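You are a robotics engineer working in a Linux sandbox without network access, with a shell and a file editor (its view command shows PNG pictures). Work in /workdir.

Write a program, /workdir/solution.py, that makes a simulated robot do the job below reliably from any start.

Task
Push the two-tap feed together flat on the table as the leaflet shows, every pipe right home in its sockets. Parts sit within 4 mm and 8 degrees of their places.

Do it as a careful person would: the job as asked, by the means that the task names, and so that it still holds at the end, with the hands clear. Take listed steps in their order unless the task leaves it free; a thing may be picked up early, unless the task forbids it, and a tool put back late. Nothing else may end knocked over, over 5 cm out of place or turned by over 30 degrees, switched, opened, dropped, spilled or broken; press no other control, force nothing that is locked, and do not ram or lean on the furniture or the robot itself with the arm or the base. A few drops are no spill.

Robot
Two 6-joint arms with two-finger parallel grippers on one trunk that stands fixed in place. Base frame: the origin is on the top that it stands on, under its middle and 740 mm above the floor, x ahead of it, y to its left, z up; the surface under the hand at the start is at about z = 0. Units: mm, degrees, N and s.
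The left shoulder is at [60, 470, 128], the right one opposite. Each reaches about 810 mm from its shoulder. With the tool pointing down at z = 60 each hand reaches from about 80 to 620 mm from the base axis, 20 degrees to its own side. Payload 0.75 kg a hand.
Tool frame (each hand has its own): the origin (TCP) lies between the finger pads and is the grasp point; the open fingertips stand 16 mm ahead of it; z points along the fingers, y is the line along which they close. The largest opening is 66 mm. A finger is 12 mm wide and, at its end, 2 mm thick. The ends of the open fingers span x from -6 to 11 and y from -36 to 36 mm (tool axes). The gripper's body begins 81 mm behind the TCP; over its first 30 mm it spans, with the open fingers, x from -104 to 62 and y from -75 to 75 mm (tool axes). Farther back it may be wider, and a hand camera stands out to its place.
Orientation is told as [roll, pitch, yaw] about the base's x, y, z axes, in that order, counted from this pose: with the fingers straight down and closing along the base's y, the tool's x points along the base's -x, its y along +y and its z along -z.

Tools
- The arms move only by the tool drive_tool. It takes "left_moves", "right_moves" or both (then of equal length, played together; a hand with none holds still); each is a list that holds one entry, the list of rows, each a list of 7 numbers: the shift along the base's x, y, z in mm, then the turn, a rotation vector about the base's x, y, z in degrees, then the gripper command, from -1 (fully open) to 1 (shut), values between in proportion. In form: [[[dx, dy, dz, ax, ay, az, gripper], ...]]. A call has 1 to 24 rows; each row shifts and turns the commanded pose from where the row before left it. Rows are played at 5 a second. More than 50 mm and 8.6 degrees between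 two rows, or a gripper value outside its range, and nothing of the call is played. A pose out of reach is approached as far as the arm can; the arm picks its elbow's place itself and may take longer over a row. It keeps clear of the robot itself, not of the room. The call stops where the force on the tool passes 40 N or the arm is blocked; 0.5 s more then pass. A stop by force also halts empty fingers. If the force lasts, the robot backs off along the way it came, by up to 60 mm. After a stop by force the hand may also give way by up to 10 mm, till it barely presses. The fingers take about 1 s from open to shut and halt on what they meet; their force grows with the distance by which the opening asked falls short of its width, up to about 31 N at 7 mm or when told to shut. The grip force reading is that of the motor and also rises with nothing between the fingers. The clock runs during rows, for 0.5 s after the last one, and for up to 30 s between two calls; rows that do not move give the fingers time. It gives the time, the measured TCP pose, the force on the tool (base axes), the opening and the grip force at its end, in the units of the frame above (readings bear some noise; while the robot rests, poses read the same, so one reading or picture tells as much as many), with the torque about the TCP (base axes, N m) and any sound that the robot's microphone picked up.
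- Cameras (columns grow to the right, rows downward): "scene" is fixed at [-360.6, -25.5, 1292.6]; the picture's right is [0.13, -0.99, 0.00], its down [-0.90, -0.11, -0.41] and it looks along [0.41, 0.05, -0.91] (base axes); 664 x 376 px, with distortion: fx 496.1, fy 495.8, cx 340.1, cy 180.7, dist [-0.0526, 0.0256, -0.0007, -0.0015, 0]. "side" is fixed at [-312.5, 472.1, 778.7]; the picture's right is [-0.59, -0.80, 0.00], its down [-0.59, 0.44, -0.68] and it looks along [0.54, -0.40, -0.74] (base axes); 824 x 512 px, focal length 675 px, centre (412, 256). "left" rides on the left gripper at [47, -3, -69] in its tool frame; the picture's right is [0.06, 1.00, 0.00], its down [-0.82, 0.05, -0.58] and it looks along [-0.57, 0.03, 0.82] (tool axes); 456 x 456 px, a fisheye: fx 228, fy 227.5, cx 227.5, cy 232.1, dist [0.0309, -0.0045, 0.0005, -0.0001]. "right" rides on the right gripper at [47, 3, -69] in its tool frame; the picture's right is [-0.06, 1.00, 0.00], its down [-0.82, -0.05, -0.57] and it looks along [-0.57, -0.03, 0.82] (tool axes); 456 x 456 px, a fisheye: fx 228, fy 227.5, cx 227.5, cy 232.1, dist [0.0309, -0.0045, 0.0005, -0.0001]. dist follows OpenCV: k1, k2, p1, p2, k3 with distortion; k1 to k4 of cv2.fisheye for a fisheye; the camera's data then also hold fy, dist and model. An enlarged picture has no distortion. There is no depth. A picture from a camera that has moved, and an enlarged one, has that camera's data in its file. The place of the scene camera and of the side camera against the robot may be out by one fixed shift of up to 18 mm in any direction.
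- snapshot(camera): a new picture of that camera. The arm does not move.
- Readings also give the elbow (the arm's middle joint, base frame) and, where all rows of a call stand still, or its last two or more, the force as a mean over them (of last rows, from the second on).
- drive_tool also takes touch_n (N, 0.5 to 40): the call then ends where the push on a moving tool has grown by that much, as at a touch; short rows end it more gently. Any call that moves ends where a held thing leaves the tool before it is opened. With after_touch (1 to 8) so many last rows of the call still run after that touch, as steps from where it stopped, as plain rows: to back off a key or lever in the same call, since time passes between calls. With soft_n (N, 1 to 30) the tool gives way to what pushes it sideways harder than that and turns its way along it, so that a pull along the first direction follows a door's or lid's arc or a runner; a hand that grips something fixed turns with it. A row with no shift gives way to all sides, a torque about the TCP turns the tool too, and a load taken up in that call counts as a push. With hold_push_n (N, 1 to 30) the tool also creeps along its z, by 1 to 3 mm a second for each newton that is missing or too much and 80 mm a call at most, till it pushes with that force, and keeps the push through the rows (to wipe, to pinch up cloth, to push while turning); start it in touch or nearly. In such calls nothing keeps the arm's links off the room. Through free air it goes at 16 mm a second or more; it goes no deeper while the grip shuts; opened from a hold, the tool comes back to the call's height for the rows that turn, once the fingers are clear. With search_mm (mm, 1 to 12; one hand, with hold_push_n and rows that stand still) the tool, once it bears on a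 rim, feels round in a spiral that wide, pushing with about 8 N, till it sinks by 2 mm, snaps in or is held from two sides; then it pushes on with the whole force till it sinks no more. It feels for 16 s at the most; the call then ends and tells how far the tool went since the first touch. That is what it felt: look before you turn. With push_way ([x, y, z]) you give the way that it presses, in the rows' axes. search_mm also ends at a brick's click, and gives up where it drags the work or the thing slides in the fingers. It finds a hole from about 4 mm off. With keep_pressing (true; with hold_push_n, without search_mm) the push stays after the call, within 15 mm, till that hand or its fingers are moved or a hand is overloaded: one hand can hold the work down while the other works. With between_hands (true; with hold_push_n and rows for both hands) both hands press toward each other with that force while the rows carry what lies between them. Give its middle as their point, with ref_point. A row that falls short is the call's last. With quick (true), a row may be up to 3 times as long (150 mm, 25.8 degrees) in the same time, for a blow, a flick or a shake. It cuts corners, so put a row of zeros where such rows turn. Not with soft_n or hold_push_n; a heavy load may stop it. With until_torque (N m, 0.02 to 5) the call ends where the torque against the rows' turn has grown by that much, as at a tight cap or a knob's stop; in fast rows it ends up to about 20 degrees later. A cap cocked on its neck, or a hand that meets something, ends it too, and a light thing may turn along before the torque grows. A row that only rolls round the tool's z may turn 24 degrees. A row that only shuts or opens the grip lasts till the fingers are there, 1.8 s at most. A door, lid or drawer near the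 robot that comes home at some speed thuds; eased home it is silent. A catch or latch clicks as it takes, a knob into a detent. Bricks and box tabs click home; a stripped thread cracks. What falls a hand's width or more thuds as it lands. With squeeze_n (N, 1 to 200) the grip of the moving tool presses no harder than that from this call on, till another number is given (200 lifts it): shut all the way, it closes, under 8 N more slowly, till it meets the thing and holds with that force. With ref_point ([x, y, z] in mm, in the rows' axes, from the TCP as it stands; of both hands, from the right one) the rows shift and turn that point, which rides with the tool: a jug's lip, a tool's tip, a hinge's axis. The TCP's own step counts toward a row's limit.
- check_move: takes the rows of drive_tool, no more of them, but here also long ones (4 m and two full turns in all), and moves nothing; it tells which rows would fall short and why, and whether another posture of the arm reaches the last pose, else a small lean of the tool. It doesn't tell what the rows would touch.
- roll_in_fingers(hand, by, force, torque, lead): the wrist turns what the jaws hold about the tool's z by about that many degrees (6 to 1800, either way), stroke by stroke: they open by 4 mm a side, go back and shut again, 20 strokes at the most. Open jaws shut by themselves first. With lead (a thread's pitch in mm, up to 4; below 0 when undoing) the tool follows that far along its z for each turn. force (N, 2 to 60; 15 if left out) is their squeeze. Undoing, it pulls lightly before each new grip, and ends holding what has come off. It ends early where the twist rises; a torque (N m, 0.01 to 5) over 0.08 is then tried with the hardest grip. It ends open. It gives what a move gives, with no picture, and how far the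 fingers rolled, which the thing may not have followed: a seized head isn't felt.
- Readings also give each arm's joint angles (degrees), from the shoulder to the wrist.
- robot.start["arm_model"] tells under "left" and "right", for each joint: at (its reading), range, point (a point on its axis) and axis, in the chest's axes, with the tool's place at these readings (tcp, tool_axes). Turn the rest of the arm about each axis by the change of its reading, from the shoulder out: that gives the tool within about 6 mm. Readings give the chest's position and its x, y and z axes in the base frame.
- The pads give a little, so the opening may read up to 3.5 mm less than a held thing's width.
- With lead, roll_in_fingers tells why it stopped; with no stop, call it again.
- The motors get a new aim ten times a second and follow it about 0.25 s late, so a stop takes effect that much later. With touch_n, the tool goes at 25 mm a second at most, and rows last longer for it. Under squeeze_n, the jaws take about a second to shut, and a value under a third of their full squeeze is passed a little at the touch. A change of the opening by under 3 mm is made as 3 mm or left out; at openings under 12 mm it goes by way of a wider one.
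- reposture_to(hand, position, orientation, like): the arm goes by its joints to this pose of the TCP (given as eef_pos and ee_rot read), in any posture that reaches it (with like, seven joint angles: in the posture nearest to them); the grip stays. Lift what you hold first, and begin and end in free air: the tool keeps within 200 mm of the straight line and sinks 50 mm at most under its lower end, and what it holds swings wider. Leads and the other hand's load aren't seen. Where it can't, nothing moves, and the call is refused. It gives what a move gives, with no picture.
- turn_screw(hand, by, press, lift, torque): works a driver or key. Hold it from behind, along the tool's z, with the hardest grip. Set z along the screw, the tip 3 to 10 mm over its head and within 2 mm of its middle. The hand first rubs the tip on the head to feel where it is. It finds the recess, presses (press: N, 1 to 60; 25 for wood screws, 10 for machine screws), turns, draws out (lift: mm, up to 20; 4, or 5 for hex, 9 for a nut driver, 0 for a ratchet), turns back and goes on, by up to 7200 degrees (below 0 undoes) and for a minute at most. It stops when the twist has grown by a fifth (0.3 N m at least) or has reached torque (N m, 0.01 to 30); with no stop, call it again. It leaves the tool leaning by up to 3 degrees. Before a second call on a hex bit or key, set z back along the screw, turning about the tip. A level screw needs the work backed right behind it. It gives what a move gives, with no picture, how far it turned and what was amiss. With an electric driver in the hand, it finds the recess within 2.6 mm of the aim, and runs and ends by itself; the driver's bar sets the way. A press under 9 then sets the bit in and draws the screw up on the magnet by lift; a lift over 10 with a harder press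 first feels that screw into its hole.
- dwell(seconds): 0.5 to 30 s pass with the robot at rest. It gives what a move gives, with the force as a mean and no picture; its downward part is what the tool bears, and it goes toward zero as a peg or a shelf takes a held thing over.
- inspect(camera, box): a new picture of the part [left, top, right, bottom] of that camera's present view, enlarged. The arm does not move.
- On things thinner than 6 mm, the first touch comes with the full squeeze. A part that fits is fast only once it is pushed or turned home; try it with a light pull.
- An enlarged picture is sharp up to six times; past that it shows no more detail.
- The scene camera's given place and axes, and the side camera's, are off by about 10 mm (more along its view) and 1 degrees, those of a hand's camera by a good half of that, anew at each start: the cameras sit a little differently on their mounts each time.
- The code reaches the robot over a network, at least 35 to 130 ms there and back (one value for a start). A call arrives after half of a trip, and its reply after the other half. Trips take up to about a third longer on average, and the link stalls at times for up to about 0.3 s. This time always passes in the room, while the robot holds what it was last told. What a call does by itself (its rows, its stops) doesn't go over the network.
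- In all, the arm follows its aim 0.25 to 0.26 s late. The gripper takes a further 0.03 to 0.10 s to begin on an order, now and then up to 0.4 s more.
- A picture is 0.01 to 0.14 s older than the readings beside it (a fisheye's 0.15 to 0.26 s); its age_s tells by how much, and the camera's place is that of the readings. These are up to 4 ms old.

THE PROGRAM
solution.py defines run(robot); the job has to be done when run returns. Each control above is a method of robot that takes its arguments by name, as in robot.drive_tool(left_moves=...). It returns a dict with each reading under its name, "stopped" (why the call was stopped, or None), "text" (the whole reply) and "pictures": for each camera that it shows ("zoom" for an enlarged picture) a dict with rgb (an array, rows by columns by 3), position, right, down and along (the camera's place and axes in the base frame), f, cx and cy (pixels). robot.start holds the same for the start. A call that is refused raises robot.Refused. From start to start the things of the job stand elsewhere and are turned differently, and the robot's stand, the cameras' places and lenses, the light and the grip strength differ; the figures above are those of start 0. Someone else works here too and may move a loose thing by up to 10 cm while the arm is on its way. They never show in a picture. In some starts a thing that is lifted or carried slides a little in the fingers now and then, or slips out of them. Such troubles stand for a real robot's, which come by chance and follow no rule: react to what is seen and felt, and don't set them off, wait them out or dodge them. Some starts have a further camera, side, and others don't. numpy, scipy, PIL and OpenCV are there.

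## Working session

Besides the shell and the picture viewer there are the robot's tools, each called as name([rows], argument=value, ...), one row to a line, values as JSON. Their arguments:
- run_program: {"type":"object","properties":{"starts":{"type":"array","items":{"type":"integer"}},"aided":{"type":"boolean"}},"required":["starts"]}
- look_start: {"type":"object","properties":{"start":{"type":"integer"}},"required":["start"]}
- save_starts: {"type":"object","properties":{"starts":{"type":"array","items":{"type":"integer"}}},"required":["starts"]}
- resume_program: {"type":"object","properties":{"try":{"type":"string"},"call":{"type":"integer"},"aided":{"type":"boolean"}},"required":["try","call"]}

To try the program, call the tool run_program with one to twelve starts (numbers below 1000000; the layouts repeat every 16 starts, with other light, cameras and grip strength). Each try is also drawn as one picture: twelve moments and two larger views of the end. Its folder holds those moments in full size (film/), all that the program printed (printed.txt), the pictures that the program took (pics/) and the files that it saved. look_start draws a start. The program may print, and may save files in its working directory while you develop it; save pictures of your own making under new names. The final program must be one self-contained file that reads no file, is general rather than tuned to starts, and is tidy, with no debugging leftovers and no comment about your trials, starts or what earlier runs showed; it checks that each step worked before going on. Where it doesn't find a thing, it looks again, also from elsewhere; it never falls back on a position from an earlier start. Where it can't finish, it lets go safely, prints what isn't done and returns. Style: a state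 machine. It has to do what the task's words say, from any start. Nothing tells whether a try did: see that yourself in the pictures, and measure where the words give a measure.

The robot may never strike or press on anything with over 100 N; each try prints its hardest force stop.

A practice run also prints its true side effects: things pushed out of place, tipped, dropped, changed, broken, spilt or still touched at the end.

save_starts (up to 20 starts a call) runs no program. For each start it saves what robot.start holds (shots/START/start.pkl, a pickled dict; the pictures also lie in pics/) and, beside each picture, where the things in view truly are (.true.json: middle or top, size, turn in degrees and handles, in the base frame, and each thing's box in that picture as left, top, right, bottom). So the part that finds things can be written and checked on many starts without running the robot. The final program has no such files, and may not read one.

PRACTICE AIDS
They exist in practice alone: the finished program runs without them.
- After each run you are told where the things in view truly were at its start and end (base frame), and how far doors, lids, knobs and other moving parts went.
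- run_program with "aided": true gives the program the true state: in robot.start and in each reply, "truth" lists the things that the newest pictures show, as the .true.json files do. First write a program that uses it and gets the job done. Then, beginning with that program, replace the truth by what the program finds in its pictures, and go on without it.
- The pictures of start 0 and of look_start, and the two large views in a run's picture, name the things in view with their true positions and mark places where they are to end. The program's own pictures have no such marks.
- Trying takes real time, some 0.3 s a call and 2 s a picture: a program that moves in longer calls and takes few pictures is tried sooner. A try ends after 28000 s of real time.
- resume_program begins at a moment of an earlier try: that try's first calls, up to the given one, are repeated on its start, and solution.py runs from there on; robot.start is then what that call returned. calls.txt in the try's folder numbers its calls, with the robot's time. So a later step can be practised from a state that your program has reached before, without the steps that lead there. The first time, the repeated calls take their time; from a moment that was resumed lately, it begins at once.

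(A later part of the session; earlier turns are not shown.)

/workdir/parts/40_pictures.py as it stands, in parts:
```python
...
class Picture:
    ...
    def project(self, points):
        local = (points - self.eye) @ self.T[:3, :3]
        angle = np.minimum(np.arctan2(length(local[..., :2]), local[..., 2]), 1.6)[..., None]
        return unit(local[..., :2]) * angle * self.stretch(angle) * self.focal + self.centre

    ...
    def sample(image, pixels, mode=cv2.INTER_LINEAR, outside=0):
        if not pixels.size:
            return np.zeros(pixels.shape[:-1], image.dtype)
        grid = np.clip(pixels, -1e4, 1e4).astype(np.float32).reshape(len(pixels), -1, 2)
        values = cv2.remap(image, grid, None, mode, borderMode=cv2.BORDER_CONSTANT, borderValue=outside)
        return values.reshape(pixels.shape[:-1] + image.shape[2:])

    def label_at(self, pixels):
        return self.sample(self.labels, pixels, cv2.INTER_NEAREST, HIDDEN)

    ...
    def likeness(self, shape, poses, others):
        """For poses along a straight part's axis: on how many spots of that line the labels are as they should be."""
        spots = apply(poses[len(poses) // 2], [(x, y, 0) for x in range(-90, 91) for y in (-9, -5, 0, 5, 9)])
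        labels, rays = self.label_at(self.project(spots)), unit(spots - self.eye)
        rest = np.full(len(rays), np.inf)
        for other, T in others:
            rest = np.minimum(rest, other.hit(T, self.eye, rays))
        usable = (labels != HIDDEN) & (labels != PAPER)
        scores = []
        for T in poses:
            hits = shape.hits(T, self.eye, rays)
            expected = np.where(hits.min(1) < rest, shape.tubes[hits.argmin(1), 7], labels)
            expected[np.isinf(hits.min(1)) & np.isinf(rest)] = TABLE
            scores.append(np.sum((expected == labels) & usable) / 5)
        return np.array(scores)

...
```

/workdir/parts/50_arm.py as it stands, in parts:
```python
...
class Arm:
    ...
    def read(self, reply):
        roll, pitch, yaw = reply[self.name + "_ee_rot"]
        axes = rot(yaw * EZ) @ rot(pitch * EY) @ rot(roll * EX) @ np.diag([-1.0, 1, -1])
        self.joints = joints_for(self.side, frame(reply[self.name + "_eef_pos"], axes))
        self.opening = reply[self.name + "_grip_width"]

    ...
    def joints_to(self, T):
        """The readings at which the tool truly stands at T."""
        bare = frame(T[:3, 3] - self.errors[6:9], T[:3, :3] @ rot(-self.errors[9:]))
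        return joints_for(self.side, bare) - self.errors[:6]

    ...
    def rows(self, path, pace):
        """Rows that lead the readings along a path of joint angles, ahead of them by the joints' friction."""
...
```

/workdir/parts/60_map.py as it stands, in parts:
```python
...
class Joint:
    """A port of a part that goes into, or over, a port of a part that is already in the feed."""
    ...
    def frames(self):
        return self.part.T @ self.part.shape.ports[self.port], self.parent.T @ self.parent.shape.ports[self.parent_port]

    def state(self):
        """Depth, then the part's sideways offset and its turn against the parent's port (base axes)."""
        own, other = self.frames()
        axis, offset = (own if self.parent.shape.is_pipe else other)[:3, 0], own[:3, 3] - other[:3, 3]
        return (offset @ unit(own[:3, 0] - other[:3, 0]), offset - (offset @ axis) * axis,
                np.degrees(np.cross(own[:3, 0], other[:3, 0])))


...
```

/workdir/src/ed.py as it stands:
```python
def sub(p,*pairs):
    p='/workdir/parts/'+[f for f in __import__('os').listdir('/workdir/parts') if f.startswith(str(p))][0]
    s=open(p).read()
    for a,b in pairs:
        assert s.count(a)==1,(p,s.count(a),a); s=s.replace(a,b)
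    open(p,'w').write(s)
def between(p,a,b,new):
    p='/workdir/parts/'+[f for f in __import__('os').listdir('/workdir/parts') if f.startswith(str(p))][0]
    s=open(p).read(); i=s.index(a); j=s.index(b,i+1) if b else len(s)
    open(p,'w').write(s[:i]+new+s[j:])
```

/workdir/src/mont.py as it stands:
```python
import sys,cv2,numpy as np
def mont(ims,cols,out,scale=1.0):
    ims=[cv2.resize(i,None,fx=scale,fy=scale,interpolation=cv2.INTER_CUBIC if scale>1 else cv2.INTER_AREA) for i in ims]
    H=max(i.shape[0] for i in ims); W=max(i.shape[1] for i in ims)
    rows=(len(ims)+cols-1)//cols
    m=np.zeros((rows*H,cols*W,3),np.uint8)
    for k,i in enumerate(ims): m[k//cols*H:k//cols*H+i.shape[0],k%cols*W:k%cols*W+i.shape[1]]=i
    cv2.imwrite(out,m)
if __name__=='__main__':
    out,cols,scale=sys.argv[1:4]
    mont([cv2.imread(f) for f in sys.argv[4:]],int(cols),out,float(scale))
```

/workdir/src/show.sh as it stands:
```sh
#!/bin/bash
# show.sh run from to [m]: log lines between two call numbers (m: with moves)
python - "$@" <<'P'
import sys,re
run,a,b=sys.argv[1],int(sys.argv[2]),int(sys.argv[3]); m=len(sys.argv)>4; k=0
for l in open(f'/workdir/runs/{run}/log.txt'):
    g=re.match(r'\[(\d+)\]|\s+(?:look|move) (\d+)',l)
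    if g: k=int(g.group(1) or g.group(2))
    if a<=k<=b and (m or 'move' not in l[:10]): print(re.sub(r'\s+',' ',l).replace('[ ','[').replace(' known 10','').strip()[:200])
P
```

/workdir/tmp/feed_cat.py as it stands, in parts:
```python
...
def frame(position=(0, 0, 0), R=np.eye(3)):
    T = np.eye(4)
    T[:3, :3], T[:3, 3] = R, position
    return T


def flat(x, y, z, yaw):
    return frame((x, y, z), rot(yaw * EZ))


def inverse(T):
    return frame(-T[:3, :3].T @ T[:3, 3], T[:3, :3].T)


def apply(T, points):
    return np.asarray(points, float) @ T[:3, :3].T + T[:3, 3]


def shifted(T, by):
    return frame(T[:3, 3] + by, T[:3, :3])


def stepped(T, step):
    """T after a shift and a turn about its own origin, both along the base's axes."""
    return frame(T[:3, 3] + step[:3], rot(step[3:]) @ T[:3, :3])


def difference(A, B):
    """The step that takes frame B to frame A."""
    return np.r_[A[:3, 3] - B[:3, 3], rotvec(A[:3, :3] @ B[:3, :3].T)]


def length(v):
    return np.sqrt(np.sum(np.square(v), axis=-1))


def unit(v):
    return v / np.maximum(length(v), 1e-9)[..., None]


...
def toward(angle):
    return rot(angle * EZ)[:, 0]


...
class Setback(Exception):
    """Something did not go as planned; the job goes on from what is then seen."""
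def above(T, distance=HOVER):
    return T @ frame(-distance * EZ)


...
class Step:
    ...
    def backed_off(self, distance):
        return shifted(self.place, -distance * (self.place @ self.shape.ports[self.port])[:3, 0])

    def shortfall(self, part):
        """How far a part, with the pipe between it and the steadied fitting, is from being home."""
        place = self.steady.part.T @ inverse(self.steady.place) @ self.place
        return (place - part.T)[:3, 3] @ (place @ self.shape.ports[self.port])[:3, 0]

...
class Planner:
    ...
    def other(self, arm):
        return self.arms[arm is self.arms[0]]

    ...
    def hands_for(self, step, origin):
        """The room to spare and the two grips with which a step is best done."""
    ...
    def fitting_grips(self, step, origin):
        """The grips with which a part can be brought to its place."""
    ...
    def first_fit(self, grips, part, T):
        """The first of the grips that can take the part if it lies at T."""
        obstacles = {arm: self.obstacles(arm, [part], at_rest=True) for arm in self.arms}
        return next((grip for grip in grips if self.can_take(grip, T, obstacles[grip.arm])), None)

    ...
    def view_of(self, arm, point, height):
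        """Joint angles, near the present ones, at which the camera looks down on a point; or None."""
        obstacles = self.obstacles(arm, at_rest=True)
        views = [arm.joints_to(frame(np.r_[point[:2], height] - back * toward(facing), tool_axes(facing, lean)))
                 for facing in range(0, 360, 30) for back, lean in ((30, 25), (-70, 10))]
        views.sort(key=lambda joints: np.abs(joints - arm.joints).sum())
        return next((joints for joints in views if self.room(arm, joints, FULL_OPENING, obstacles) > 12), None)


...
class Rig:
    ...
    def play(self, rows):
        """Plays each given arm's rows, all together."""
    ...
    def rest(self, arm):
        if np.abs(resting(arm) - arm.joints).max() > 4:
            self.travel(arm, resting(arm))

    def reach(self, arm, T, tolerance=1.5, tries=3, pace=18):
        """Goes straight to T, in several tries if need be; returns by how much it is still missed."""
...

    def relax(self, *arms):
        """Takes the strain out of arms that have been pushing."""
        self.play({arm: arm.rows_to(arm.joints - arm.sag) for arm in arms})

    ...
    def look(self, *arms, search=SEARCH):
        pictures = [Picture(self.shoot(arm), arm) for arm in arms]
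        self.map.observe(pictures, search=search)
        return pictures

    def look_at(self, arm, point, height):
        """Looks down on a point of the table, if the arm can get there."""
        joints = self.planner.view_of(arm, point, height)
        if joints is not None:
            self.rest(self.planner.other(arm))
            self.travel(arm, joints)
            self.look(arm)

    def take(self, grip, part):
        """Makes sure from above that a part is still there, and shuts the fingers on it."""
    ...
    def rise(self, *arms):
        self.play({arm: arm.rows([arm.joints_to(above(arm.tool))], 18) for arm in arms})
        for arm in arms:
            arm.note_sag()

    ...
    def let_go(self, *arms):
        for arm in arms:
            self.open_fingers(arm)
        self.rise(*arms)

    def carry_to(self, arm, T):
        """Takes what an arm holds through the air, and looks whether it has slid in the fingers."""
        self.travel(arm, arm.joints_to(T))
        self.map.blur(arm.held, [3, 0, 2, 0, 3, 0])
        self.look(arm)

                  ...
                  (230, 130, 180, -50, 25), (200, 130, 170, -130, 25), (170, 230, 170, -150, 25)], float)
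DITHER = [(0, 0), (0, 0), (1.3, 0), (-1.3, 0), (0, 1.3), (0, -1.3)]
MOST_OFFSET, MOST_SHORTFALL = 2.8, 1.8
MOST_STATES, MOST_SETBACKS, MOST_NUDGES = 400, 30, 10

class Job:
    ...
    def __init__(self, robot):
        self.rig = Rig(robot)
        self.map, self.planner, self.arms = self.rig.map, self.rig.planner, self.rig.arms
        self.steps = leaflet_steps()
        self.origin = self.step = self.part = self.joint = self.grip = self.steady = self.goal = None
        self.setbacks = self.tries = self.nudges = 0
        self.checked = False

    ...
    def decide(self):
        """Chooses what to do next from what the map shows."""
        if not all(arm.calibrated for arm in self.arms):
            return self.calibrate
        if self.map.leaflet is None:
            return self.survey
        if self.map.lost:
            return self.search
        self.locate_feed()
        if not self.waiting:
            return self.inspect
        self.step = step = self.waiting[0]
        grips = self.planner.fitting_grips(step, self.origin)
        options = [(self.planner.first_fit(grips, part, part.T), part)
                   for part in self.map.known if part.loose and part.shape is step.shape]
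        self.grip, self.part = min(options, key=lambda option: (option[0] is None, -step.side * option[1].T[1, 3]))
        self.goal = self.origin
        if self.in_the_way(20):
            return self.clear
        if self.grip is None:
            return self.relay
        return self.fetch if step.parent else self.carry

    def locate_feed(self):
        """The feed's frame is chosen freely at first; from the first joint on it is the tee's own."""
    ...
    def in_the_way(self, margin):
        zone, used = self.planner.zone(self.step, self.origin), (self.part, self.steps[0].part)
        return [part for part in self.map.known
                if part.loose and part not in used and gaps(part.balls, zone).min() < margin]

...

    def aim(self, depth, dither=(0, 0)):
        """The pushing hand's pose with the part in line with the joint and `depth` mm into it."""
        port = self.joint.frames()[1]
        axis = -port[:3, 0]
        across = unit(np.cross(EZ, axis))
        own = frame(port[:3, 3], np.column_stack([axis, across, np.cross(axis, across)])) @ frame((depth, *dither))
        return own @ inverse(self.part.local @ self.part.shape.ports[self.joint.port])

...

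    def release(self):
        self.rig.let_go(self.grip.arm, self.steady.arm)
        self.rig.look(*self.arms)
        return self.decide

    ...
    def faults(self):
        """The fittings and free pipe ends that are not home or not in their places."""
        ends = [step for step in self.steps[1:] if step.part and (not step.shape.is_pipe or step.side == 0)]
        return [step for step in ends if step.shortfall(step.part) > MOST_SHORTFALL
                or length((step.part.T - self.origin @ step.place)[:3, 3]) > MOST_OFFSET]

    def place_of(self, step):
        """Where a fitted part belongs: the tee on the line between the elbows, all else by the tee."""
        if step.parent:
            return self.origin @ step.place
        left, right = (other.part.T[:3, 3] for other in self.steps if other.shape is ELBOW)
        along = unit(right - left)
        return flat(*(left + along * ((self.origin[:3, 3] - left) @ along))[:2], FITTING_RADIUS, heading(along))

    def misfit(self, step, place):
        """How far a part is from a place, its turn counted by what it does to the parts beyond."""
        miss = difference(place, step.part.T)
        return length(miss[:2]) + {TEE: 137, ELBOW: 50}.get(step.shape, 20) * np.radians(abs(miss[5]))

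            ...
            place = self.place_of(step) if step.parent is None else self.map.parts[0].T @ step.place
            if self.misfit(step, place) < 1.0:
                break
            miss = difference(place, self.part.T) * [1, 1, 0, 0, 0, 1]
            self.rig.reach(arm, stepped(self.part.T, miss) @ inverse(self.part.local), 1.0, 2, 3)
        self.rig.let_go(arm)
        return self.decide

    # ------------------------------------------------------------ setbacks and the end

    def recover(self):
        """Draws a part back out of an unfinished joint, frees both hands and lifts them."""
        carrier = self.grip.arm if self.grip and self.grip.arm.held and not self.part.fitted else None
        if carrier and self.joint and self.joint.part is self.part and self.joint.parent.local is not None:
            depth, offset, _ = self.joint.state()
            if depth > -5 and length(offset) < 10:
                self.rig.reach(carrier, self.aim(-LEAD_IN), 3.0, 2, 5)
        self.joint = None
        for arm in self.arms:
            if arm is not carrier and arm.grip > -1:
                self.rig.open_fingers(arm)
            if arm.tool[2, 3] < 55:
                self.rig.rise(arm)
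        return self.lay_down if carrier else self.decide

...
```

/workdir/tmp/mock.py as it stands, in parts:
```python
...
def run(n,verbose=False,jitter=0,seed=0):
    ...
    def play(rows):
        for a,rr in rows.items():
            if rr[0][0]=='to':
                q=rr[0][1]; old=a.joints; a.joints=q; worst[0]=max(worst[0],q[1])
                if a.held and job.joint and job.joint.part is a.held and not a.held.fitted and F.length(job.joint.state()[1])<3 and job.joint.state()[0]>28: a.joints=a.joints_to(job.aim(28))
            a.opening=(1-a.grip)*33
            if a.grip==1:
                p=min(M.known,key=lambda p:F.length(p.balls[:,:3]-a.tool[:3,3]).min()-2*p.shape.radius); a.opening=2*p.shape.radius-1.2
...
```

```bash
cd /workdir; bash src/show.sh 017_start4 60 330 | cut -c1-170 | head -120
```

```text
look 62 r seen 47/0.68 err [1.2 -1.4 -0.2]
look 67 r seen 67/0.74 err [0.7 -0. -0. ]
[67] DECIDE tee elbow right (74s)
[67] CARRY tee tee right (74s)
look 69 r seen 123/0.77 err [-0.9 -2.4 -0. ]
look 75 r seen 85/0.76 err [1.1 -0. 0.9]
look 80 r seen 120/0.76 err [-0.1 -0.8 -0. ]
[80] DECIDE tee tee right (88s)
[80] CLEAR left long pipe long pipe left (88s)
[80] CARRY left long pipe elbow left (88s)
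look 86 l seen 81/0.70 err [0.6 -0.1 0. ]
look 92 l seen 41/0.64 err [0.6 -0. -0.2]
look 97 l seen 79/0.76 err [-0.1 1.5 -0. ]
[97] DECIDE left long pipe elbow left (109s) tee [179.3 -0.7] -88.7
[97] CLEAR left long pipe long pipe left (109s)
[97] CARRY left long pipe socket left (109s)
look 99 l seen 83/0.94 err [1. 0.6 0. ]
look 105 l seen 81/0.81 err [0.5 -0.6 0.3]
look 110 l seen 93/0.94 err [1.7 -0.3 -0. ]
[110] DECIDE left long pipe socket left (121s) tee [179.6 -0.8] -88.6
[110] FETCH left long pipe long pipe left (121s)
look 113 l seen 69/0.62 err [-1.1 0.4 0. ]
look 119 l seen 74/0.88 depth -40.7 off [3.7 0.1 72.8] turn [-1.1 -0. 0.1] z 16.0 par 41/0.34
[119] HOLD left long pipe long pipe left (131s)
look 121 r seen 0/0.00 depth -40.4 off [5.2 0.1 73.5] turn [-1.3 -0. 0.2] z 16.0 par 101/0.74
look 126 l+r seen 71/0.85 depth -42.9 off [4.6 -0.6 71.2] turn [-2. -0.1 -0.1] z 17.3 par 128/0.57
[128] LINE_UP left long pipe long pipe left (139s)
look 130 l+r seen 76/0.75 depth -10.6 off [-1.4 -0. 0.1] turn [0.5 0. -0.2] z 17.1 par 110/0.71
look 134 l+r seen 84/0.83 depth -2.3 off [-1.6 -0. 3.1] turn [0.1 0. -0.6] z 16.7 par 122/0.71
look 138 l+r seen 85/0.83 depth -3.0 off [-1.1 -0. -0.2] turn [0.5 0. 0.2] z 16.6 par 127/0.73
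[138] ENTER left long pipe long pipe left (147s)
look 144 l+r seen 64/0.78 depth 6.8 off [0.1 0. -0.7] turn [-0. -0. 0.3] z 17.0 par 129/0.71
[144] PUSH left long pipe long pipe left (152s)
look 149 l+r seen 39/0.58 depth 26.4 off [0.1 0. -2.8] turn [0.7 0. -0. ] z 16.8 par 131/0.67
look 153 l+r seen 45/0.68 depth 26.6 off [0.1 -0. -2.5] turn [0.7 0. -0.1] z 16.8 par 138/0.71
look 157 l+r seen 36/0.55 depth 27.3 off [0.5 -0. -3.7] turn [1.1 0. 0.1] z 16.7 par 134/0.68
[157] RELEASE left long pipe long pipe left (165s)
look 162 l+r seen 99/0.82 err [0.7 -1.2 0.9]
[162] DECIDE left long pipe long pipe left (169s) tee [178.9 -1.7] -88.3 llp 0.6(-0.6,-0.2,0.1)
[162] FETCH right long pipe long pipe right (169s)
look 165 r seen 79/0.71 err [-0.4 -0.2 -0. ]
look 171 r seen 79/0.94 depth -42.5 off [-0.5 -0. 58. ] turn [-0.8 -0. -0.1] z 16.0 par 39/0.37
[171] HOLD right long pipe long pipe right (179s)
look 173 l seen 0/0.00 depth -41.4 off [-0.6 0. 57.8] turn [-0.7 -0. -0.1] z 16.0 par 84/0.68
look 179 r+l seen 79/0.94 depth -43.1 off [-1. 0.5 56.6] turn [-0.1 -0. -0.4] z 16.9 par 115/0.53
[180] LINE_UP right long pipe long pipe right (188s)
look 182 r+l seen 84/0.76 depth -14.3 off [1.2 0. -0.8] turn [-0.6 -0. -0.5] z 16.7 par 92/0.59
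look 186 r+l seen 85/0.77 depth -5.8 off [-1.2 -0. 0.1] turn [-0.2 -0. -0. ] z 16.7 par 100/0.59
[186] ENTER right long pipe long pipe right (193s)
look 192 r+l seen 77/0.87 depth 6.2 off [-0.2 -0. 0.5] turn [0.3 0. 0.2] z 16.9 par 122/0.67
[192] PUSH right long pipe long pipe right (199s)
look 197 r+l seen 48/0.67 depth 27.2 off [0.2 -0. -2.1] turn [-0.8 -0. -0.3] z 16.8 par 125/0.64
[197] RELEASE right long pipe long pipe right (205s)
look 202 l+r seen 99/0.76 err [0.4 -1. 0.9]
[202] DECIDE right long pipe long pipe right (209s) tee [179.1 -2.2] -87.8 llp 0.5(-0.5,-0.8,0.4) rlp 0.9(0.9,-0.4,-0.4)
[202] FETCH left elbow elbow left (209s)
look 205 l seen 44/0.66 err [1.5 0.8 0. ]
look 213 l seen 25/0.86 depth -40.6 off [-1.5 -1.9 56.8] turn [2.2 0.1 -1. ] z 15.3 par 62/0.81
[213] HOLD left elbow elbow left (220s)
look 215 r seen 0/0.00 depth -40.8 off [-0.5 -1.7 56.7] turn [2. 0.1 -0.9] z 15.5 par 29/0.83
look 220 l+r seen 25/0.86 depth -40.6 off [-1.8 -1.7 56.3] turn [1.9 0.1 -1.2] z 15.9 par 74/0.78
look 225 l+r seen 26/0.90 depth -40.8 off [-2.2 -1.6 52.6] turn [1.8 0.1 -1.1] z 19.7 par 76/0.80
[227] LINE_UP left elbow elbow left (234s)
look 229 l+r seen 27/0.87 depth -10.4 off [-1.4 -0.1 -1.4] turn [-0.3 -0. 0.2] z 21.3 par 88/0.92
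look 232 l+r seen 23/0.74 depth -3.4 off [-1.4 -0.1 -1.6] turn [-0.3 -0. 0.2] z 22.0 par 86/0.90
look 235 l+r seen 19/0.63 depth -3.7 off [-0.5 -0. -0.3] turn [-0.1 -0. 0.3] z 22.6 par 82/0.85
[235] ENTER left elbow elbow left (241s)
look 241 l+r seen 13/0.76 depth 7.4 off [0.3 0. -2.1] turn [-0.5 -0. -0.8] z 24.4 par 62/0.89
[241] PUSH left elbow elbow left (249s)
look 246 l+r seen 17/0.89 depth 28.6 off [0.2 0. -1.3] turn [0.4 0. -0.2] z 24.2 par 43/0.83
[246] RELEASE left elbow elbow left (256s)
look 251 l+r seen 110/0.69 err [0.9 -0.8 0.1]
[251] DECIDE left elbow elbow left (260s) tee [179. -1.2] -87.5 rlp -0.2(-0.2,-0.2,-0.3) le 0.1(-0.1,-1.7,0.8)
[251] FETCH right elbow elbow right (260s)
look 254 r seen 51/0.75 err [0.5 1.1 0. ]
look 261 r seen 31/1.00 depth -39.8 off [-3.2 1. 52.2] turn [-1.7 -0.1 0.4] z 15.3 par 70/0.91
[261] HOLD right elbow elbow right (272s)
look 263 l seen 0/0.00 depth -39.3 off [-2.9 1. 51.4] turn [-1.6 -0.1 0.5] z 15.5 par 22/0.50
look 268 r+l seen 29/1.00 depth -40.1 off [-3.7 0.9 52.2] turn [-1.6 -0.1 0.2] z 14.8 par 95/0.96
look 273 r+l seen 27/1.00 depth -39.6 off [-3.5 0.7 46.9] turn [-1.4 -0.1 0.1] z 20.0 par 89/0.91
[275] LINE_UP right elbow elbow right (290s)
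look 277 r+l seen 22/0.81 depth -16.3 off [-2.1 -0.1 -2.6] turn [-0.5 -0. -0.4] z 20.5 par 86/0.89
look 281 r+l seen 21/0.78 depth -4.2 off [-2.4 -0.1 -0.2] turn [-0.4 -0. 0.5] z 20.4 par 81/0.85
look 285 r+l seen 22/0.81 depth -5.9 off [0.5 0. -0.6] turn [0.2 0. 0.1] z 21.0 par 81/0.84
[285] ENTER right elbow elbow right (302s)
look 291 r+l seen 15/0.88 depth 6.6 off [-0.5 -0. -1.4] turn [-0.1 -0. 0.3] z 22.2 par 61/0.85
[291] PUSH right elbow elbow right (313s)
look 296 r+l seen 15/0.88 depth 28.1 off [-0.1 -0. -1. ] turn [-0. -0. 0.2] z 22.5 par 50/0.88
[296] RELEASE right elbow elbow right (323s)
look 301 l+r seen 89/0.59 err [-1.5 -1.5 -0. ]
[301] DECIDE right elbow elbow right (328s) tee [178.2 -0.8] -87.8 le -0.2(0.2,-0.2,0.7) re -0.5(-0.5,0.4,-0.1)
[301] CLEAR left short pipe short pipe left (328s)
[301] CARRY left short pipe short pipe left (328s)
look 305 l seen 66/0.73 err [0.6 -0.6 -0. ]
look 311 l seen 63/0.97 err [1. -1.4 -0.3]
look 316 l seen 68/0.76 err [1. 0.1 -0. ]
[316] DECIDE left short pipe short pipe left (341s) tee [178.7 -0.4] -87.8 le -0.2(0.2,0.6,-0.3) re -0.3(-0.3,0.3,0.1)
[316] FETCH left short pipe short pipe left (341s)
look 318 l seen 56/0.64 err [1. 0.5 0. ]
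look 325 l seen 59/0.97 depth -39.7 off [0.1 0.4 54.9] turn [-0. 1.6 0.7] z 16.1 par 90/0.69
[325] HOLD left short pipe short pipe left (351s)
look 327 r seen 40/0.93 depth -39.6 off [0.1 -0.6 55.8] turn [-0. 1.1 1.2] z 16.0 par 71/0.82
```

```bash
cd /workdir; ls runs/017_start4 runs/017_start4/film; nproc; df -h /workdir | tail -1; du -sh runs
```

```text
runs/017_start4:
calls.txt
film
film.png
log.txt
ov
pics
points.pkl
printed.txt
rec.pkl
solution.py

runs/017_start4/film:
00_0s.png
01_44s.png
02_104s.png
03_164s.png
04_230s.png
05_322s.png
06_500s.png
07_695s.png
08_861s.png
09_1008s.png
10_1243s.png
11_1329s.png
2
/dev/vda        252G  2.6G   79G   4% /
1.1G	runs
```

```bash
cd /workdir; bash src/show.sh 017_start4 326 560 | cut -c1-150 | head -130
```

```text
look 327 r seen 40/0.93 depth -39.6 off [0.1 -0.6 55.8] turn [-0. 1.1 1.2] z 16.0 par 71/0.82
look 333 l+r seen 60/0.98 depth -40.5 off [0.1 -1.9 55.1] turn [-0. 1.2 1.1] z 16.4 par 118/0.71
[335] LINE_UP left short pipe short pipe left (363s)
look 337 l+r seen 73/0.74 depth -14.1 off [0.1 -2.8 0.4] turn [-0. 0.2 -0.3] z 16.4 par 115/0.74
look 341 l+r seen 60/0.65 depth -5.5 off [0. -1.9 0.8] turn [0. 0.1 0.7] z 16.5 par 107/0.82
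look 345 l+r seen 62/0.68 depth -5.3 off [0. -1.3 0.1] turn [0. -0. 0.7] z 16.6 par 107/0.81
[345] ENTER left short pipe short pipe left (376s)
look 351 l+r seen 51/0.67 depth 1.6 off [-0. 0.1 -0.3] turn [0. -0.1 0.4] z 16.4 par 110/0.83
[353] LINE_UP left short pipe short pipe left (390s)
look 355 l+r seen 59/0.64 depth -6.7 off [0. -1. -0.9] turn [0. -0.3 -0.3] z 16.5 par 109/0.81
look 359 l+r seen 64/0.70 depth -4.3 off [0. -0.8 -0.2] turn [0. -0.2 0.1] z 16.5 par 109/0.83
[359] ENTER left short pipe short pipe left (397s)
look 365 l+r seen 59/0.74 depth 1.2 off [-0. -0. -0.9] turn [0. -0.5 -0.3] z 16.5 par 101/0.77
[367] LINE_UP left short pipe short pipe left (413s)
look 369 l+r seen 67/0.72 depth -5.5 off [0. -0.5 -2.1] turn [-0. -0.1 -0.8] z 16.6 par 114/0.86
look 373 l+r seen 70/0.75 depth -5.8 off [0. -3.2 1.5] turn [0. -0.1 -0.1] z 16.6 par 110/0.83
look 376 l+r seen 71/0.78 depth -4.5 off [0. -0.2 -0.4] turn [-0. 0.1 -0.2] z 16.5 par 111/0.84
[376] ENTER left short pipe short pipe left (424s)
look 382 l+r seen 59/0.82 depth 5.3 off [-0. 0.5 -0.4] turn [0. -0.6 -0.2] z 16.8 par 107/0.80
[382] PUSH left short pipe short pipe left (434s)
look 387 l+r seen 31/0.82 depth 28.4 off [-0. 0.6 -0.8] turn [-0. 0.4 0.2] z 16.7 par 97/0.81
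[387] RELEASE left short pipe short pipe left (443s)
look 392 l+r seen 70/0.73 err [0. -1.2 -0.1]
[392] DECIDE left short pipe short pipe left (448s) tee [180.7 -1.3] -89.6 le -0.0(0.0,0.1,0.4) re -0.2(-0.2,2.2,1.3) lsp -0.1(0.6,0.2,0.7)
[392] RELAY right short pipe short pipe (448s)
[392] CARRY right short pipe short pipe left (448s)
look 397 l seen 60/0.68 err [0.8 -0.6 -0.1]
look 403 l seen 57/0.97 err [1.1 0.7 0.6]
look 409 l seen 62/0.70 err [0.3 0.1 0. ]
[409] DECIDE right short pipe short pipe left (467s) tee [181.1 -0.6] -89.2 le -0.6(0.6,0.8,-0.1) re 0.4(0.4,1.3,0.8) lsp -0.2(0.6,1.0,0.2)
[409] FETCH right short pipe short pipe right (467s)
look 415 r seen 66/0.75 err [-0.1 0.3 -0. ]
look 423 r seen 59/0.94 depth -37.6 off [0.1 2.1 57.9] turn [-0. 0.1 -1.9] z 16.1 par 97/0.75
[423] HOLD right short pipe short pipe right (482s)
look 425 l seen 35/0.76 depth -36.5 off [-0. 2.7 58.4] turn [-0. 0.4 -2. ] z 16.0 par 67/0.81
look 431 r+l seen 59/0.94 depth -37.2 off [0.2 3.2 57.7] turn [-0. 0.3 -1.9] z 16.5 par 120/0.71
[432] LINE_UP right short pipe short pipe right (495s)
look 434 r+l seen 68/0.69 depth -12.3 off [0.1 -1.4 0.6] turn [0. -0.2 0.4] z 16.6 par 112/0.78
look 437 r+l seen 74/0.79 depth -5.7 off [0. -0.6 -0.5] turn [0. -0.4 0.4] z 16.7 par 112/0.84
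[437] ENTER right short pipe short pipe right (500s)
look 443 r+l seen 55/0.77 depth 8.0 off [0. -0.5 0.1] turn [0. -0.7 -0.3] z 17.1 par 103/0.79
[443] PUSH right short pipe short pipe right (513s)
look 448 r+l seen 35/0.83 depth 28.6 off [0. -0. 0.4] turn [0. -0.6 0.1] z 16.9 par 96/0.80
[448] RELEASE right short pipe short pipe right (523s)
look 453 l+r seen 75/0.78 err [0.2 0.3 -0.2]
[453] DECIDE right short pipe short pipe right (528s) tee [182.1 -0.3] -88.5 le -0.2(0.2,1.4,-0.6) re 1.0(1.0,0.9,1.0) lsp -0.4(-0.2,1.9,-0.4) rsp -0.
[453] FETCH left socket socket left (528s)
look 459 l seen 83/0.97 err [2.1 -0.5 -0. ]
look 467 l seen 57/0.97 depth -38.5 off [-0.5 -1.6 54.1] turn [-0. -0.3 0.8] z 15.7 par 41/0.80
[467] HOLD left socket socket left (544s)
look 469 r seen 13/0.46 depth -37.6 off [-0.5 -0.4 54.7] turn [-0. -0.1 0.4] z 15.5 par 44/0.94
look 475 l+r seen 55/0.93 depth -38.7 off [-0.5 -2.6 55.1] turn [-0. -0. 0.6] z 15.0 par 73/0.77
look 480 l+r seen 55/0.93 depth -37.9 off [-0.6 -2.1 52.4] turn [-0. -0. 0.6] z 17.9 par 78/0.82
[481] LINE_UP left socket socket left (567s)
look 483 l+r seen 69/0.80 depth -13.2 off [0. -1.1 -1.2] turn [0. -0.1 0.1] z 19.1 par 84/0.87
look 486 l+r seen 67/0.80 depth -5.1 off [0. -2.2 -0.7] turn [0. 0.1 -0.6] z 20.0 par 73/0.78
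look 489 l+r seen 66/0.78 depth -4.7 off [0. -0.1 -1.3] turn [-0. 0. 0.5] z 20.8 par 80/0.85
[489] ENTER left socket socket left (578s)
look 495 l+r seen 54/0.65 depth 2.6 off [0. -0.7 -1.2] turn [-0. 0.2 0.1] z 22.2 par 39/0.65
[496] LINE_UP left socket socket left (595s)
look 498 l+r seen 71/0.82 depth -6.2 off [0.1 -2. -2.1] turn [-0. 0.3 0.5] z 22.5 par 79/0.84
look 501 l+r seen 68/0.80 depth -4.6 off [0. -1.3 -0.5] turn [0. -0.1 -0.5] z 23.1 par 76/0.81
[501] ENTER left socket socket left (601s)
look 507 l+r seen 59/0.72 depth 2.7 off [0. -0.7 -1.6] turn [0. 0.1 -0.3] z 24.5 par 47/0.78
[509] LINE_UP left socket socket left (617s)
look 511 l+r seen 69/0.81 depth -3.7 off [-0. -1.2 0.2] turn [0. -0.5 -0.8] z 25.3 par 75/0.84
look 515 l+r seen 68/0.79 depth -4.5 off [-0. -4.4 1. ] turn [0. 0.1 -0.7] z 25.8 par 69/0.73
look 518 l+r seen 75/0.86 depth -5.7 off [-0. -0.2 0.3] turn [-0. 0.1 0.9] z 26.0 par 75/0.80
[518] ENTER left socket socket left (631s)
look 524 l+r seen 71/0.81 depth 3.6 off [0. -0. -0.6] turn [0. 0.4 -0.1] z 26.8 par 45/0.76
[524] PUSH left socket socket left (646s)
look 529 l+r seen 88/0.78 depth 25.5 off [0. -0.5 -0.5] turn [-0. 0.2 0.5] z 27.0 par 17/0.71
look 533 l+r seen 91/0.81 depth 25.5 off [0. -0.5 -0.3] turn [-0. 0.3 0.6] z 26.7 par 15/0.58
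look 537 l+r seen 88/0.78 depth 26.4 off [0. -0.5 -0.7] turn [-0. 0.3 0.8] z 26.6 par 21/0.78
look 541 l+r seen 93/0.82 depth 28.2 off [0. -0.2 -0.3] turn [-0. 0.4 0.6] z 26.2 par 17/0.71
[541] RELEASE left socket socket left (685s)
look 546 l+r seen 150/0.84 err [1.1 -0.8 0.1]
[546] DECIDE left socket socket left (693s) tee [200.7 -6.9] -92.9 le 1.4(-1.4,0.2,0.1) re -2.9(-2.9,-0.8,0.5) rsp 0.5(-2.5,-1.3,0.6) ls 3.0(-0.8,-2.8
[546] RELAY right socket socket (693s)
[546] CARRY right socket socket left (693s)
look 549 l seen 73/0.85 err [1. -0.5 -0. ]
look 557 l seen 60/0.95 err [1.6 1.9 0.1]
```

```bash
cd /workdir; OMP_NUM_THREADS=1 python src/replay.py 017_start4 700 728 2 721 726; python src/mont.py tmp/m.png 2 0.6 tmp/r721_*.png tmp/l721_*.png
```

```text
701 agree 0.75 worst 4.2 long pipe 
707 agree 0.73 worst 2.7 long pipe 
711 agree 0.72 worst 2.7 long pipe 
715 agree 0.76 worst 2.7 long pipe 
721 agree 0.77 worst 2.6 long pipe short pipe slid 8 
726 agree 0.67 worst 14.1 short pipe short pipe slid 14 
017_start4 6 looks; agree [0.67, 0.7, 0.74] worst [2.7, 9.2, 14.1] time 0.6
```

View /workdir/tmp/m.png

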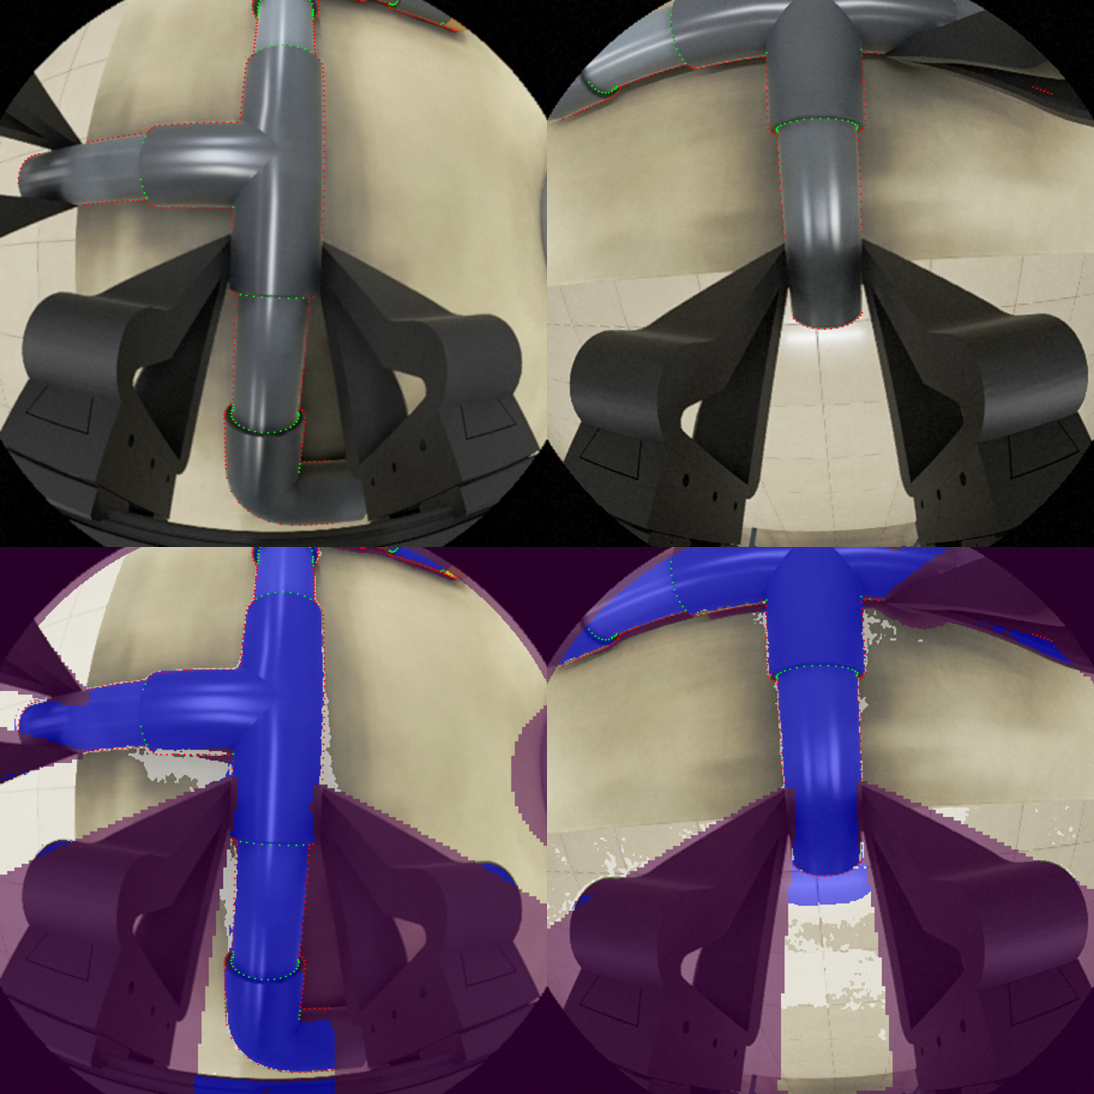

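```bash
cd /workdir; cat > tmp/e5.py <<'E'
import sys; sys.path.insert(0,'src')
from ed import *
sub(40,("""        labels, rays = self.label_at(self.project(spots)), unit(spots - self.eye)
""","""        pixels, rays = self.project(spots), unit(spots - self.eye)
        labels, glare = self.label_at(pixels), self.sample(self.shade.astype(np.float32), pixels) > 0.95
"""),("""usable = (labels != HIDDEN) & (labels != PAPER)""","""usable = (labels != HIDDEN) & (labels != PAPER) & ~(glare & (labels == GREY))"""))
sub(80,("""    def relax(self, *arms):""","""    def press(self, arm, poses, pace):
        \"\"\"Leads the tool through poses that it may be kept from; the push grows only with the way that is left.\"\"\"
        self.play({arm: arm.rows([arm.joints_to(T) for T in poses], pace)})

    def relax(self, *arms):"""))
sub(90,("""DITHER = [(0, 0), (0, 0), (1.3, 0), (-1.3, 0), (0, 1.3), (0, -1.3)]
MOST_OFFSET, MOST_SHORTFALL = 2.8, 1.8
MOST_STATES, MOST_SETBACKS, MOST_NUDGES = 400, 30, 10""",
"""MOST_OFFSET, MOST_SHORTFALL, MOST_SLIDE = 2.8, 1.8, 8.0
MOST_STATES, MOST_SETBACKS, MOST_ENTRIES, MOST_NUDGES = 400, 30, 4, 10"""),
("self.origin = self.step = self.part = self.joint = self.grip = self.steady = self.goal = None",
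 "self.origin = self.step = self.part = self.grip = self.steady = self.goal = self.joint = self.mouth = None"),
("""        grips = self.planner.fitting_grips(step, self.origin)
        options = [(self.planner.first_fit(grips, part, part.T), part)
                   for part in self.map.known if part.loose and part.shape is step.shape]
""","""        grips = self.planner.fitting_grips(step, self.origin)
        options = [(self.planner.first_fit(grips, part, part.T), part)
                   for part in self.map.known if part.loose and part.shape is step.shape]
        if not options:
            raise Setback(f"there is no loose part for the {step.name}")
"""))
between(90,"    def aim(self","    def release(self)",'''    def aim(self, depth, aside=(0, 0)):
        """The pushing hand's pose with the part in line with the joint and `depth` mm into it."""
        port = self.step.steady.part.T @ self.mouth
        axis = -port[:3, 0]
        across = unit(np.cross(EZ, axis))
        own = frame(port[:3, 3], np.column_stack([axis, across, np.cross(axis, across)])) @ frame((depth, *aside))
        return own @ inverse(self.part.local @ self.part.shape.ports[self.joint.port])

    def look_at_joint(self):
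        """Measures the joint with both cameras, and notes where its mouth is against the steadied fitting."""
        for search in (SEARCH, WIDE_SEARCH):
            self.rig.look(self.grip.arm, self.steady.arm, search=search)
            if all(part.seen > 5 and part.agreement > 0.35 for part in (self.part, self.joint.parent)):
                self.mouth = inverse(self.step.steady.part.T) @ self.joint.frames()[1]
                return self.joint.state()
        raise Setback(f"the joint of the {self.step.name} is not clearly seen")

    def fetch(self):
        """Picks up the next part with the grip that will push it on, and brings it above its joint."""
        arm, step, part = self.grip.arm, self.step, self.part
        _, pushing, self.steady = self.planner.hands_for(step, self.origin)
        self.rig.rest(self.steady.arm)
        self.rig.take(self.grip, part)
        if self.grip.port != step.port:
            part.local = part.local @ flat(0, 0, 0, 180)
        self.rig.rise(arm)
        self.joint, self.tries = Joint(part, step.port, step.parent.part, step.parent_port), 0
        self.rig.carry_to(arm, above(self.origin @ step.backed_off(step.depth + LEAD_IN) @ inverse(part.local)))
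        slide = difference(inverse(part.local), pushing.T)
        if max(length(slide[:3]), length(slide[3:])) > MOST_SLIDE:
            raise Setback(f"the {step.name} has slid in the fingers")
        return self.hold

    def hold(self):
        """Steadies the feed with the other hand, and raises a drooping pipe that is to take a fitting."""
        part = self.step.steady.part
        if part.local is None or length(difference(part.T, self.origin @ self.step.steady.place)) > 20:
            raise Setback(f"the {part.shape.name} is not where it was")
        self.rig.take(self.steady, part)
        for _ in range(3):
            self.look_at_joint()
            missing = self.part.shape.radius + 2 - self.joint.frames()[1][2, 3]
            if missing < 1:
                break
            self.rig.reach(self.steady.arm, shifted(self.steady.arm.tool, min(missing + 0.5, 5) * EZ), 1.2)
        if self.in_the_way(2):
            raise Setback(f"something lies in the way of the {self.step.name}")
        self.rig.reach(self.grip.arm, self.aim(-LEAD_IN), 3.0, 2)
        return self.line_up

    def line_up(self):
        """Brings the part in line with the joint, just short of it."""
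        _, offset, turn = self.look_at_joint()
        for _ in range(4):
            if length(offset) > 15:
                break
            self.rig.reach(self.grip.arm, self.aim(-4), 1.4, 2, 5)
            _, offset, turn = self.look_at_joint()
            if length(offset) < 2 and length(turn) < 2:
                break
        if length(offset) > 4:
            raise Setback(f"the {self.step.name} does not come in line")
        return self.enter

    def enter(self):
        """Feeds the part in by a few millimetres; if it meets the rim, feels round in widening circles."""
        arm = self.grip.arm
        self.rig.reach(arm, self.aim(-1), tries=1, pace=2)
        for radius in (0, 0.9, 1.7):
            circle = [radius * toward(angle)[:2] for angle in range(0, 361, 60)] if radius else [(0, 0)]
            self.rig.press(arm, [self.aim(3.5, aside) for aside in circle] + [self.aim(6)], 2)
            if self.look_at_joint()[0] > 3.2:
                return self.push
        self.tries += 1
        if self.tries == MOST_ENTRIES:
            raise Setback(f"the {self.step.name} does not go on")
        self.rig.reach(arm, self.aim(-6), 2.0, 2, 5)
        return self.line_up

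    def push(self):
        """Pushes the part home, and harder each time that the pictures show it short."""
        arm, step = self.grip.arm, self.step
        for beyond in (2.5, 4, 6):
            home = self.joint.state()[0] + step.shortfall(self.part)
            if step.shortfall(self.part) > 10:
                self.rig.reach(arm, self.aim(home - 7), tries=1, pace=5)
            self.rig.press(arm, [self.aim(home + beyond)], 3)
            self.rig.relax(arm, self.steady.arm)
            self.look_at_joint()
            if step.shortfall(self.part) < 1.2:
                break
        if step.shortfall(self.part) > 4:
            raise Setback(f"the {step.name} does not go home")
        step.part, self.part.fitted, self.joint.parent.fitted = self.part, True, True
        self.map.joints.append(self.joint)
        return self.release

''')
sub(90,("""        if carrier and self.joint and self.joint.part is self.part and self.joint.parent.local is not None:
""","""        if carrier and self.joint and self.joint.part is self.part and self.steady.arm.held:
"""))
E
python tmp/e5.py; OMP_NUM_THREADS=1 python src/replay.py 017_start4 700 770 1; cat src/dv.py
```

```text
701 agree 0.75 worst 4.2 long pipe 
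707 agree 0.73 worst 2.7 long pipe 
711 agree 0.72 worst 2.7 long pipe 
715 agree 0.76 worst 2.7 long pipe 
721 agree 0.76 worst 2.7 long pipe 
726 agree 0.72 worst 2.6 long pipe 
731 agree 0.73 worst 3.0 long pipe 
736 agree 0.80 worst 3.4 socket socket slid 8 
739 agree 0.79 worst 3.4 socket 
741 agree 0.85 worst 3.0 long pipe 
744 agree 0.64 worst 2.8 long pipe 
749 agree 0.76 worst 3.1 socket 
761 agree 0.81 worst 6.2 socket 
764 agree 0.80 worst 5.4 socket 
017_start4 19 looks; agree [0.64, 0.72, 0.76] worst [2.7, 4.5, 6.2] time 0.3
import numpy as np,cv2
from mont import mont
np.set_printoptions(precision=1,suppress=True,linewidth=200)
NAMES={'long pipe':'long pipe','short pipe':'short pipe','feed elbow':'elbow','feed tee':'tee','brass-ended socket':'socket'}
def true_origin(t):
    c=np.array(t['centre'],float); a=np.radians(t['yaw']); u=np.array([np.cos(a),np.sin(a),0]); v=np.array([-u[1],u[0],0])
    return c-15.5*v if t['name']=='feed tee' else c-15.5*(u+v) if t['name']=='feed elbow' else c
def part_error(part,truth):
    c=[true_origin(t) for t in truth if NAMES.get(t['name'])==part.shape.name]
    return min((part.T[:3,3]-x for x in c),key=np.linalg.norm) if c else np.full(3,np.nan)
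def overlay(M,pic,scale=2,labels=False,gamma=1):
    im=((pic.rgb[...,::-1]/255)**gamma*255).astype(np.uint8)
    if labels and pic.labels is not None:
        col=np.array([[0,0,0],[255,0,0],[0,255,255],[255,255,255],[80,0,80]],np.uint8)[pic.labels]; im=np.where((pic.labels>0)[...,None],im//2+col//2,im)
    im=cv2.resize(im,None,fx=scale,fy=scale,interpolation=cv2.INTER_CUBIC)
    poses={p:p.T for p in M.known}
    for p in M.in_view(pic,poses):
        e=M.edges(pic,p,poses)
        for u,f in zip(e['pixel'],e['free']): cv2.circle(im,tuple(int(round(x)) for x in ((u+.5)*scale-.5)*16),16,(0,0,255) if f else (0,255,0),-1,cv2.LINE_AA,4)
    return im
```

```bash
cd /workdir; cat > tmp/e6.py <<'E'
import sys; sys.path.insert(0,'src')
from ed import *
sub(90,("""        if carrier and self.joint and self.joint.part is self.part and self.steady.arm.held:
""","""        if carrier and self.joint and self.joint.part is self.part and self.joint.parent.local is not None:
"""),("""                self.rig.reach(carrier, self.aim(-LEAD_IN), 3.0, 2, 5)
""","""                back = -(depth + LEAD_IN) * self.joint.frames()[0][:3, 0]
                self.rig.reach(carrier, shifted(carrier.tool, back), 3.0, 2, 5)
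"""))
between(90,"    def place_of(self","    # ------------------------------------------------------------ setbacks",'''    def misfit(self, step):
        """How far a fitted part is from its place, its turn counted by what it does to the parts beyond."""
        miss = difference(self.origin @ step.place, step.part.T)
        return length(miss[:2]) + (50 if step.shape is ELBOW else 20) * np.radians(abs(miss[5]))

    def inspect(self):
        """Measures the whole feed, and chooses a part to nudge if anything is amiss."""
        for arm in self.arms:
            for x, y in ((115, -45), (30, 15)):
                self.rig.look_at(arm, apply(self.origin, (-x * arm.side, y, 0)), 90)
        self.locate_feed()
        faults, self.checked = self.faults(), True
        if not faults or self.nudges == MOST_NUDGES:
            return None
        step = faults[0]
        self.step = step.steady if step.steady.parent and self.misfit(step.steady) > 2 else step
        return self.nudge

    def nudge(self):
        """Takes hold of a fitted part and moves it to its place."""
        self.nudges, self.checked, step = self.nudges + 1, False, self.step
        self.part, self.grip = step.part, self.planner.fitting_grips(step, self.origin)[0]
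        arm = self.grip.arm
        self.rig.rest(self.planner.other(arm))
        self.rig.take(self.grip, self.part)
        for _ in range(4):
            self.rig.look(arm)
            self.locate_feed()
            if self.misfit(step) < 1.0:
                break
            miss = difference(self.origin @ step.place, self.part.T) * [1, 1, 0, 0, 0, 1]
            self.rig.reach(arm, stepped(self.part.T, miss) @ inverse(self.part.local), 1.0, 2, 3)
        self.rig.let_go(arm)
        return self.decide

''')
sub(70,("((30, 25), (-70, 10))","((55, 25), (-70, 10))"))
E
python tmp/e6.py
python - <<'E'
s=open('/workdir/tmp/mock.py').read()
s=s.replace("job.joint.state()[0]>28: a.joints=a.joints_to(job.aim(28))","job.joint.state()[0]>job.step.depth: a.joints=a.joints_to(job.aim(job.step.depth))")
open('/workdir/tmp/mock.py','w').write(s)
E
OMP_NUM_THREADS=1 python tmp/mock.py q 0 0 4 2>&1 | tail -5; cat solution.py
```

```text
0 X0 150 carries 5 j2max 55 6s ['The feed is together.']
4 X0 190 carries 7 j2max 52 6s ['The feed is together.']
import sys; sys.path.insert(0,'/workdir/src')
import harness
def run(robot): harness.run(robot,verbose=2)
```

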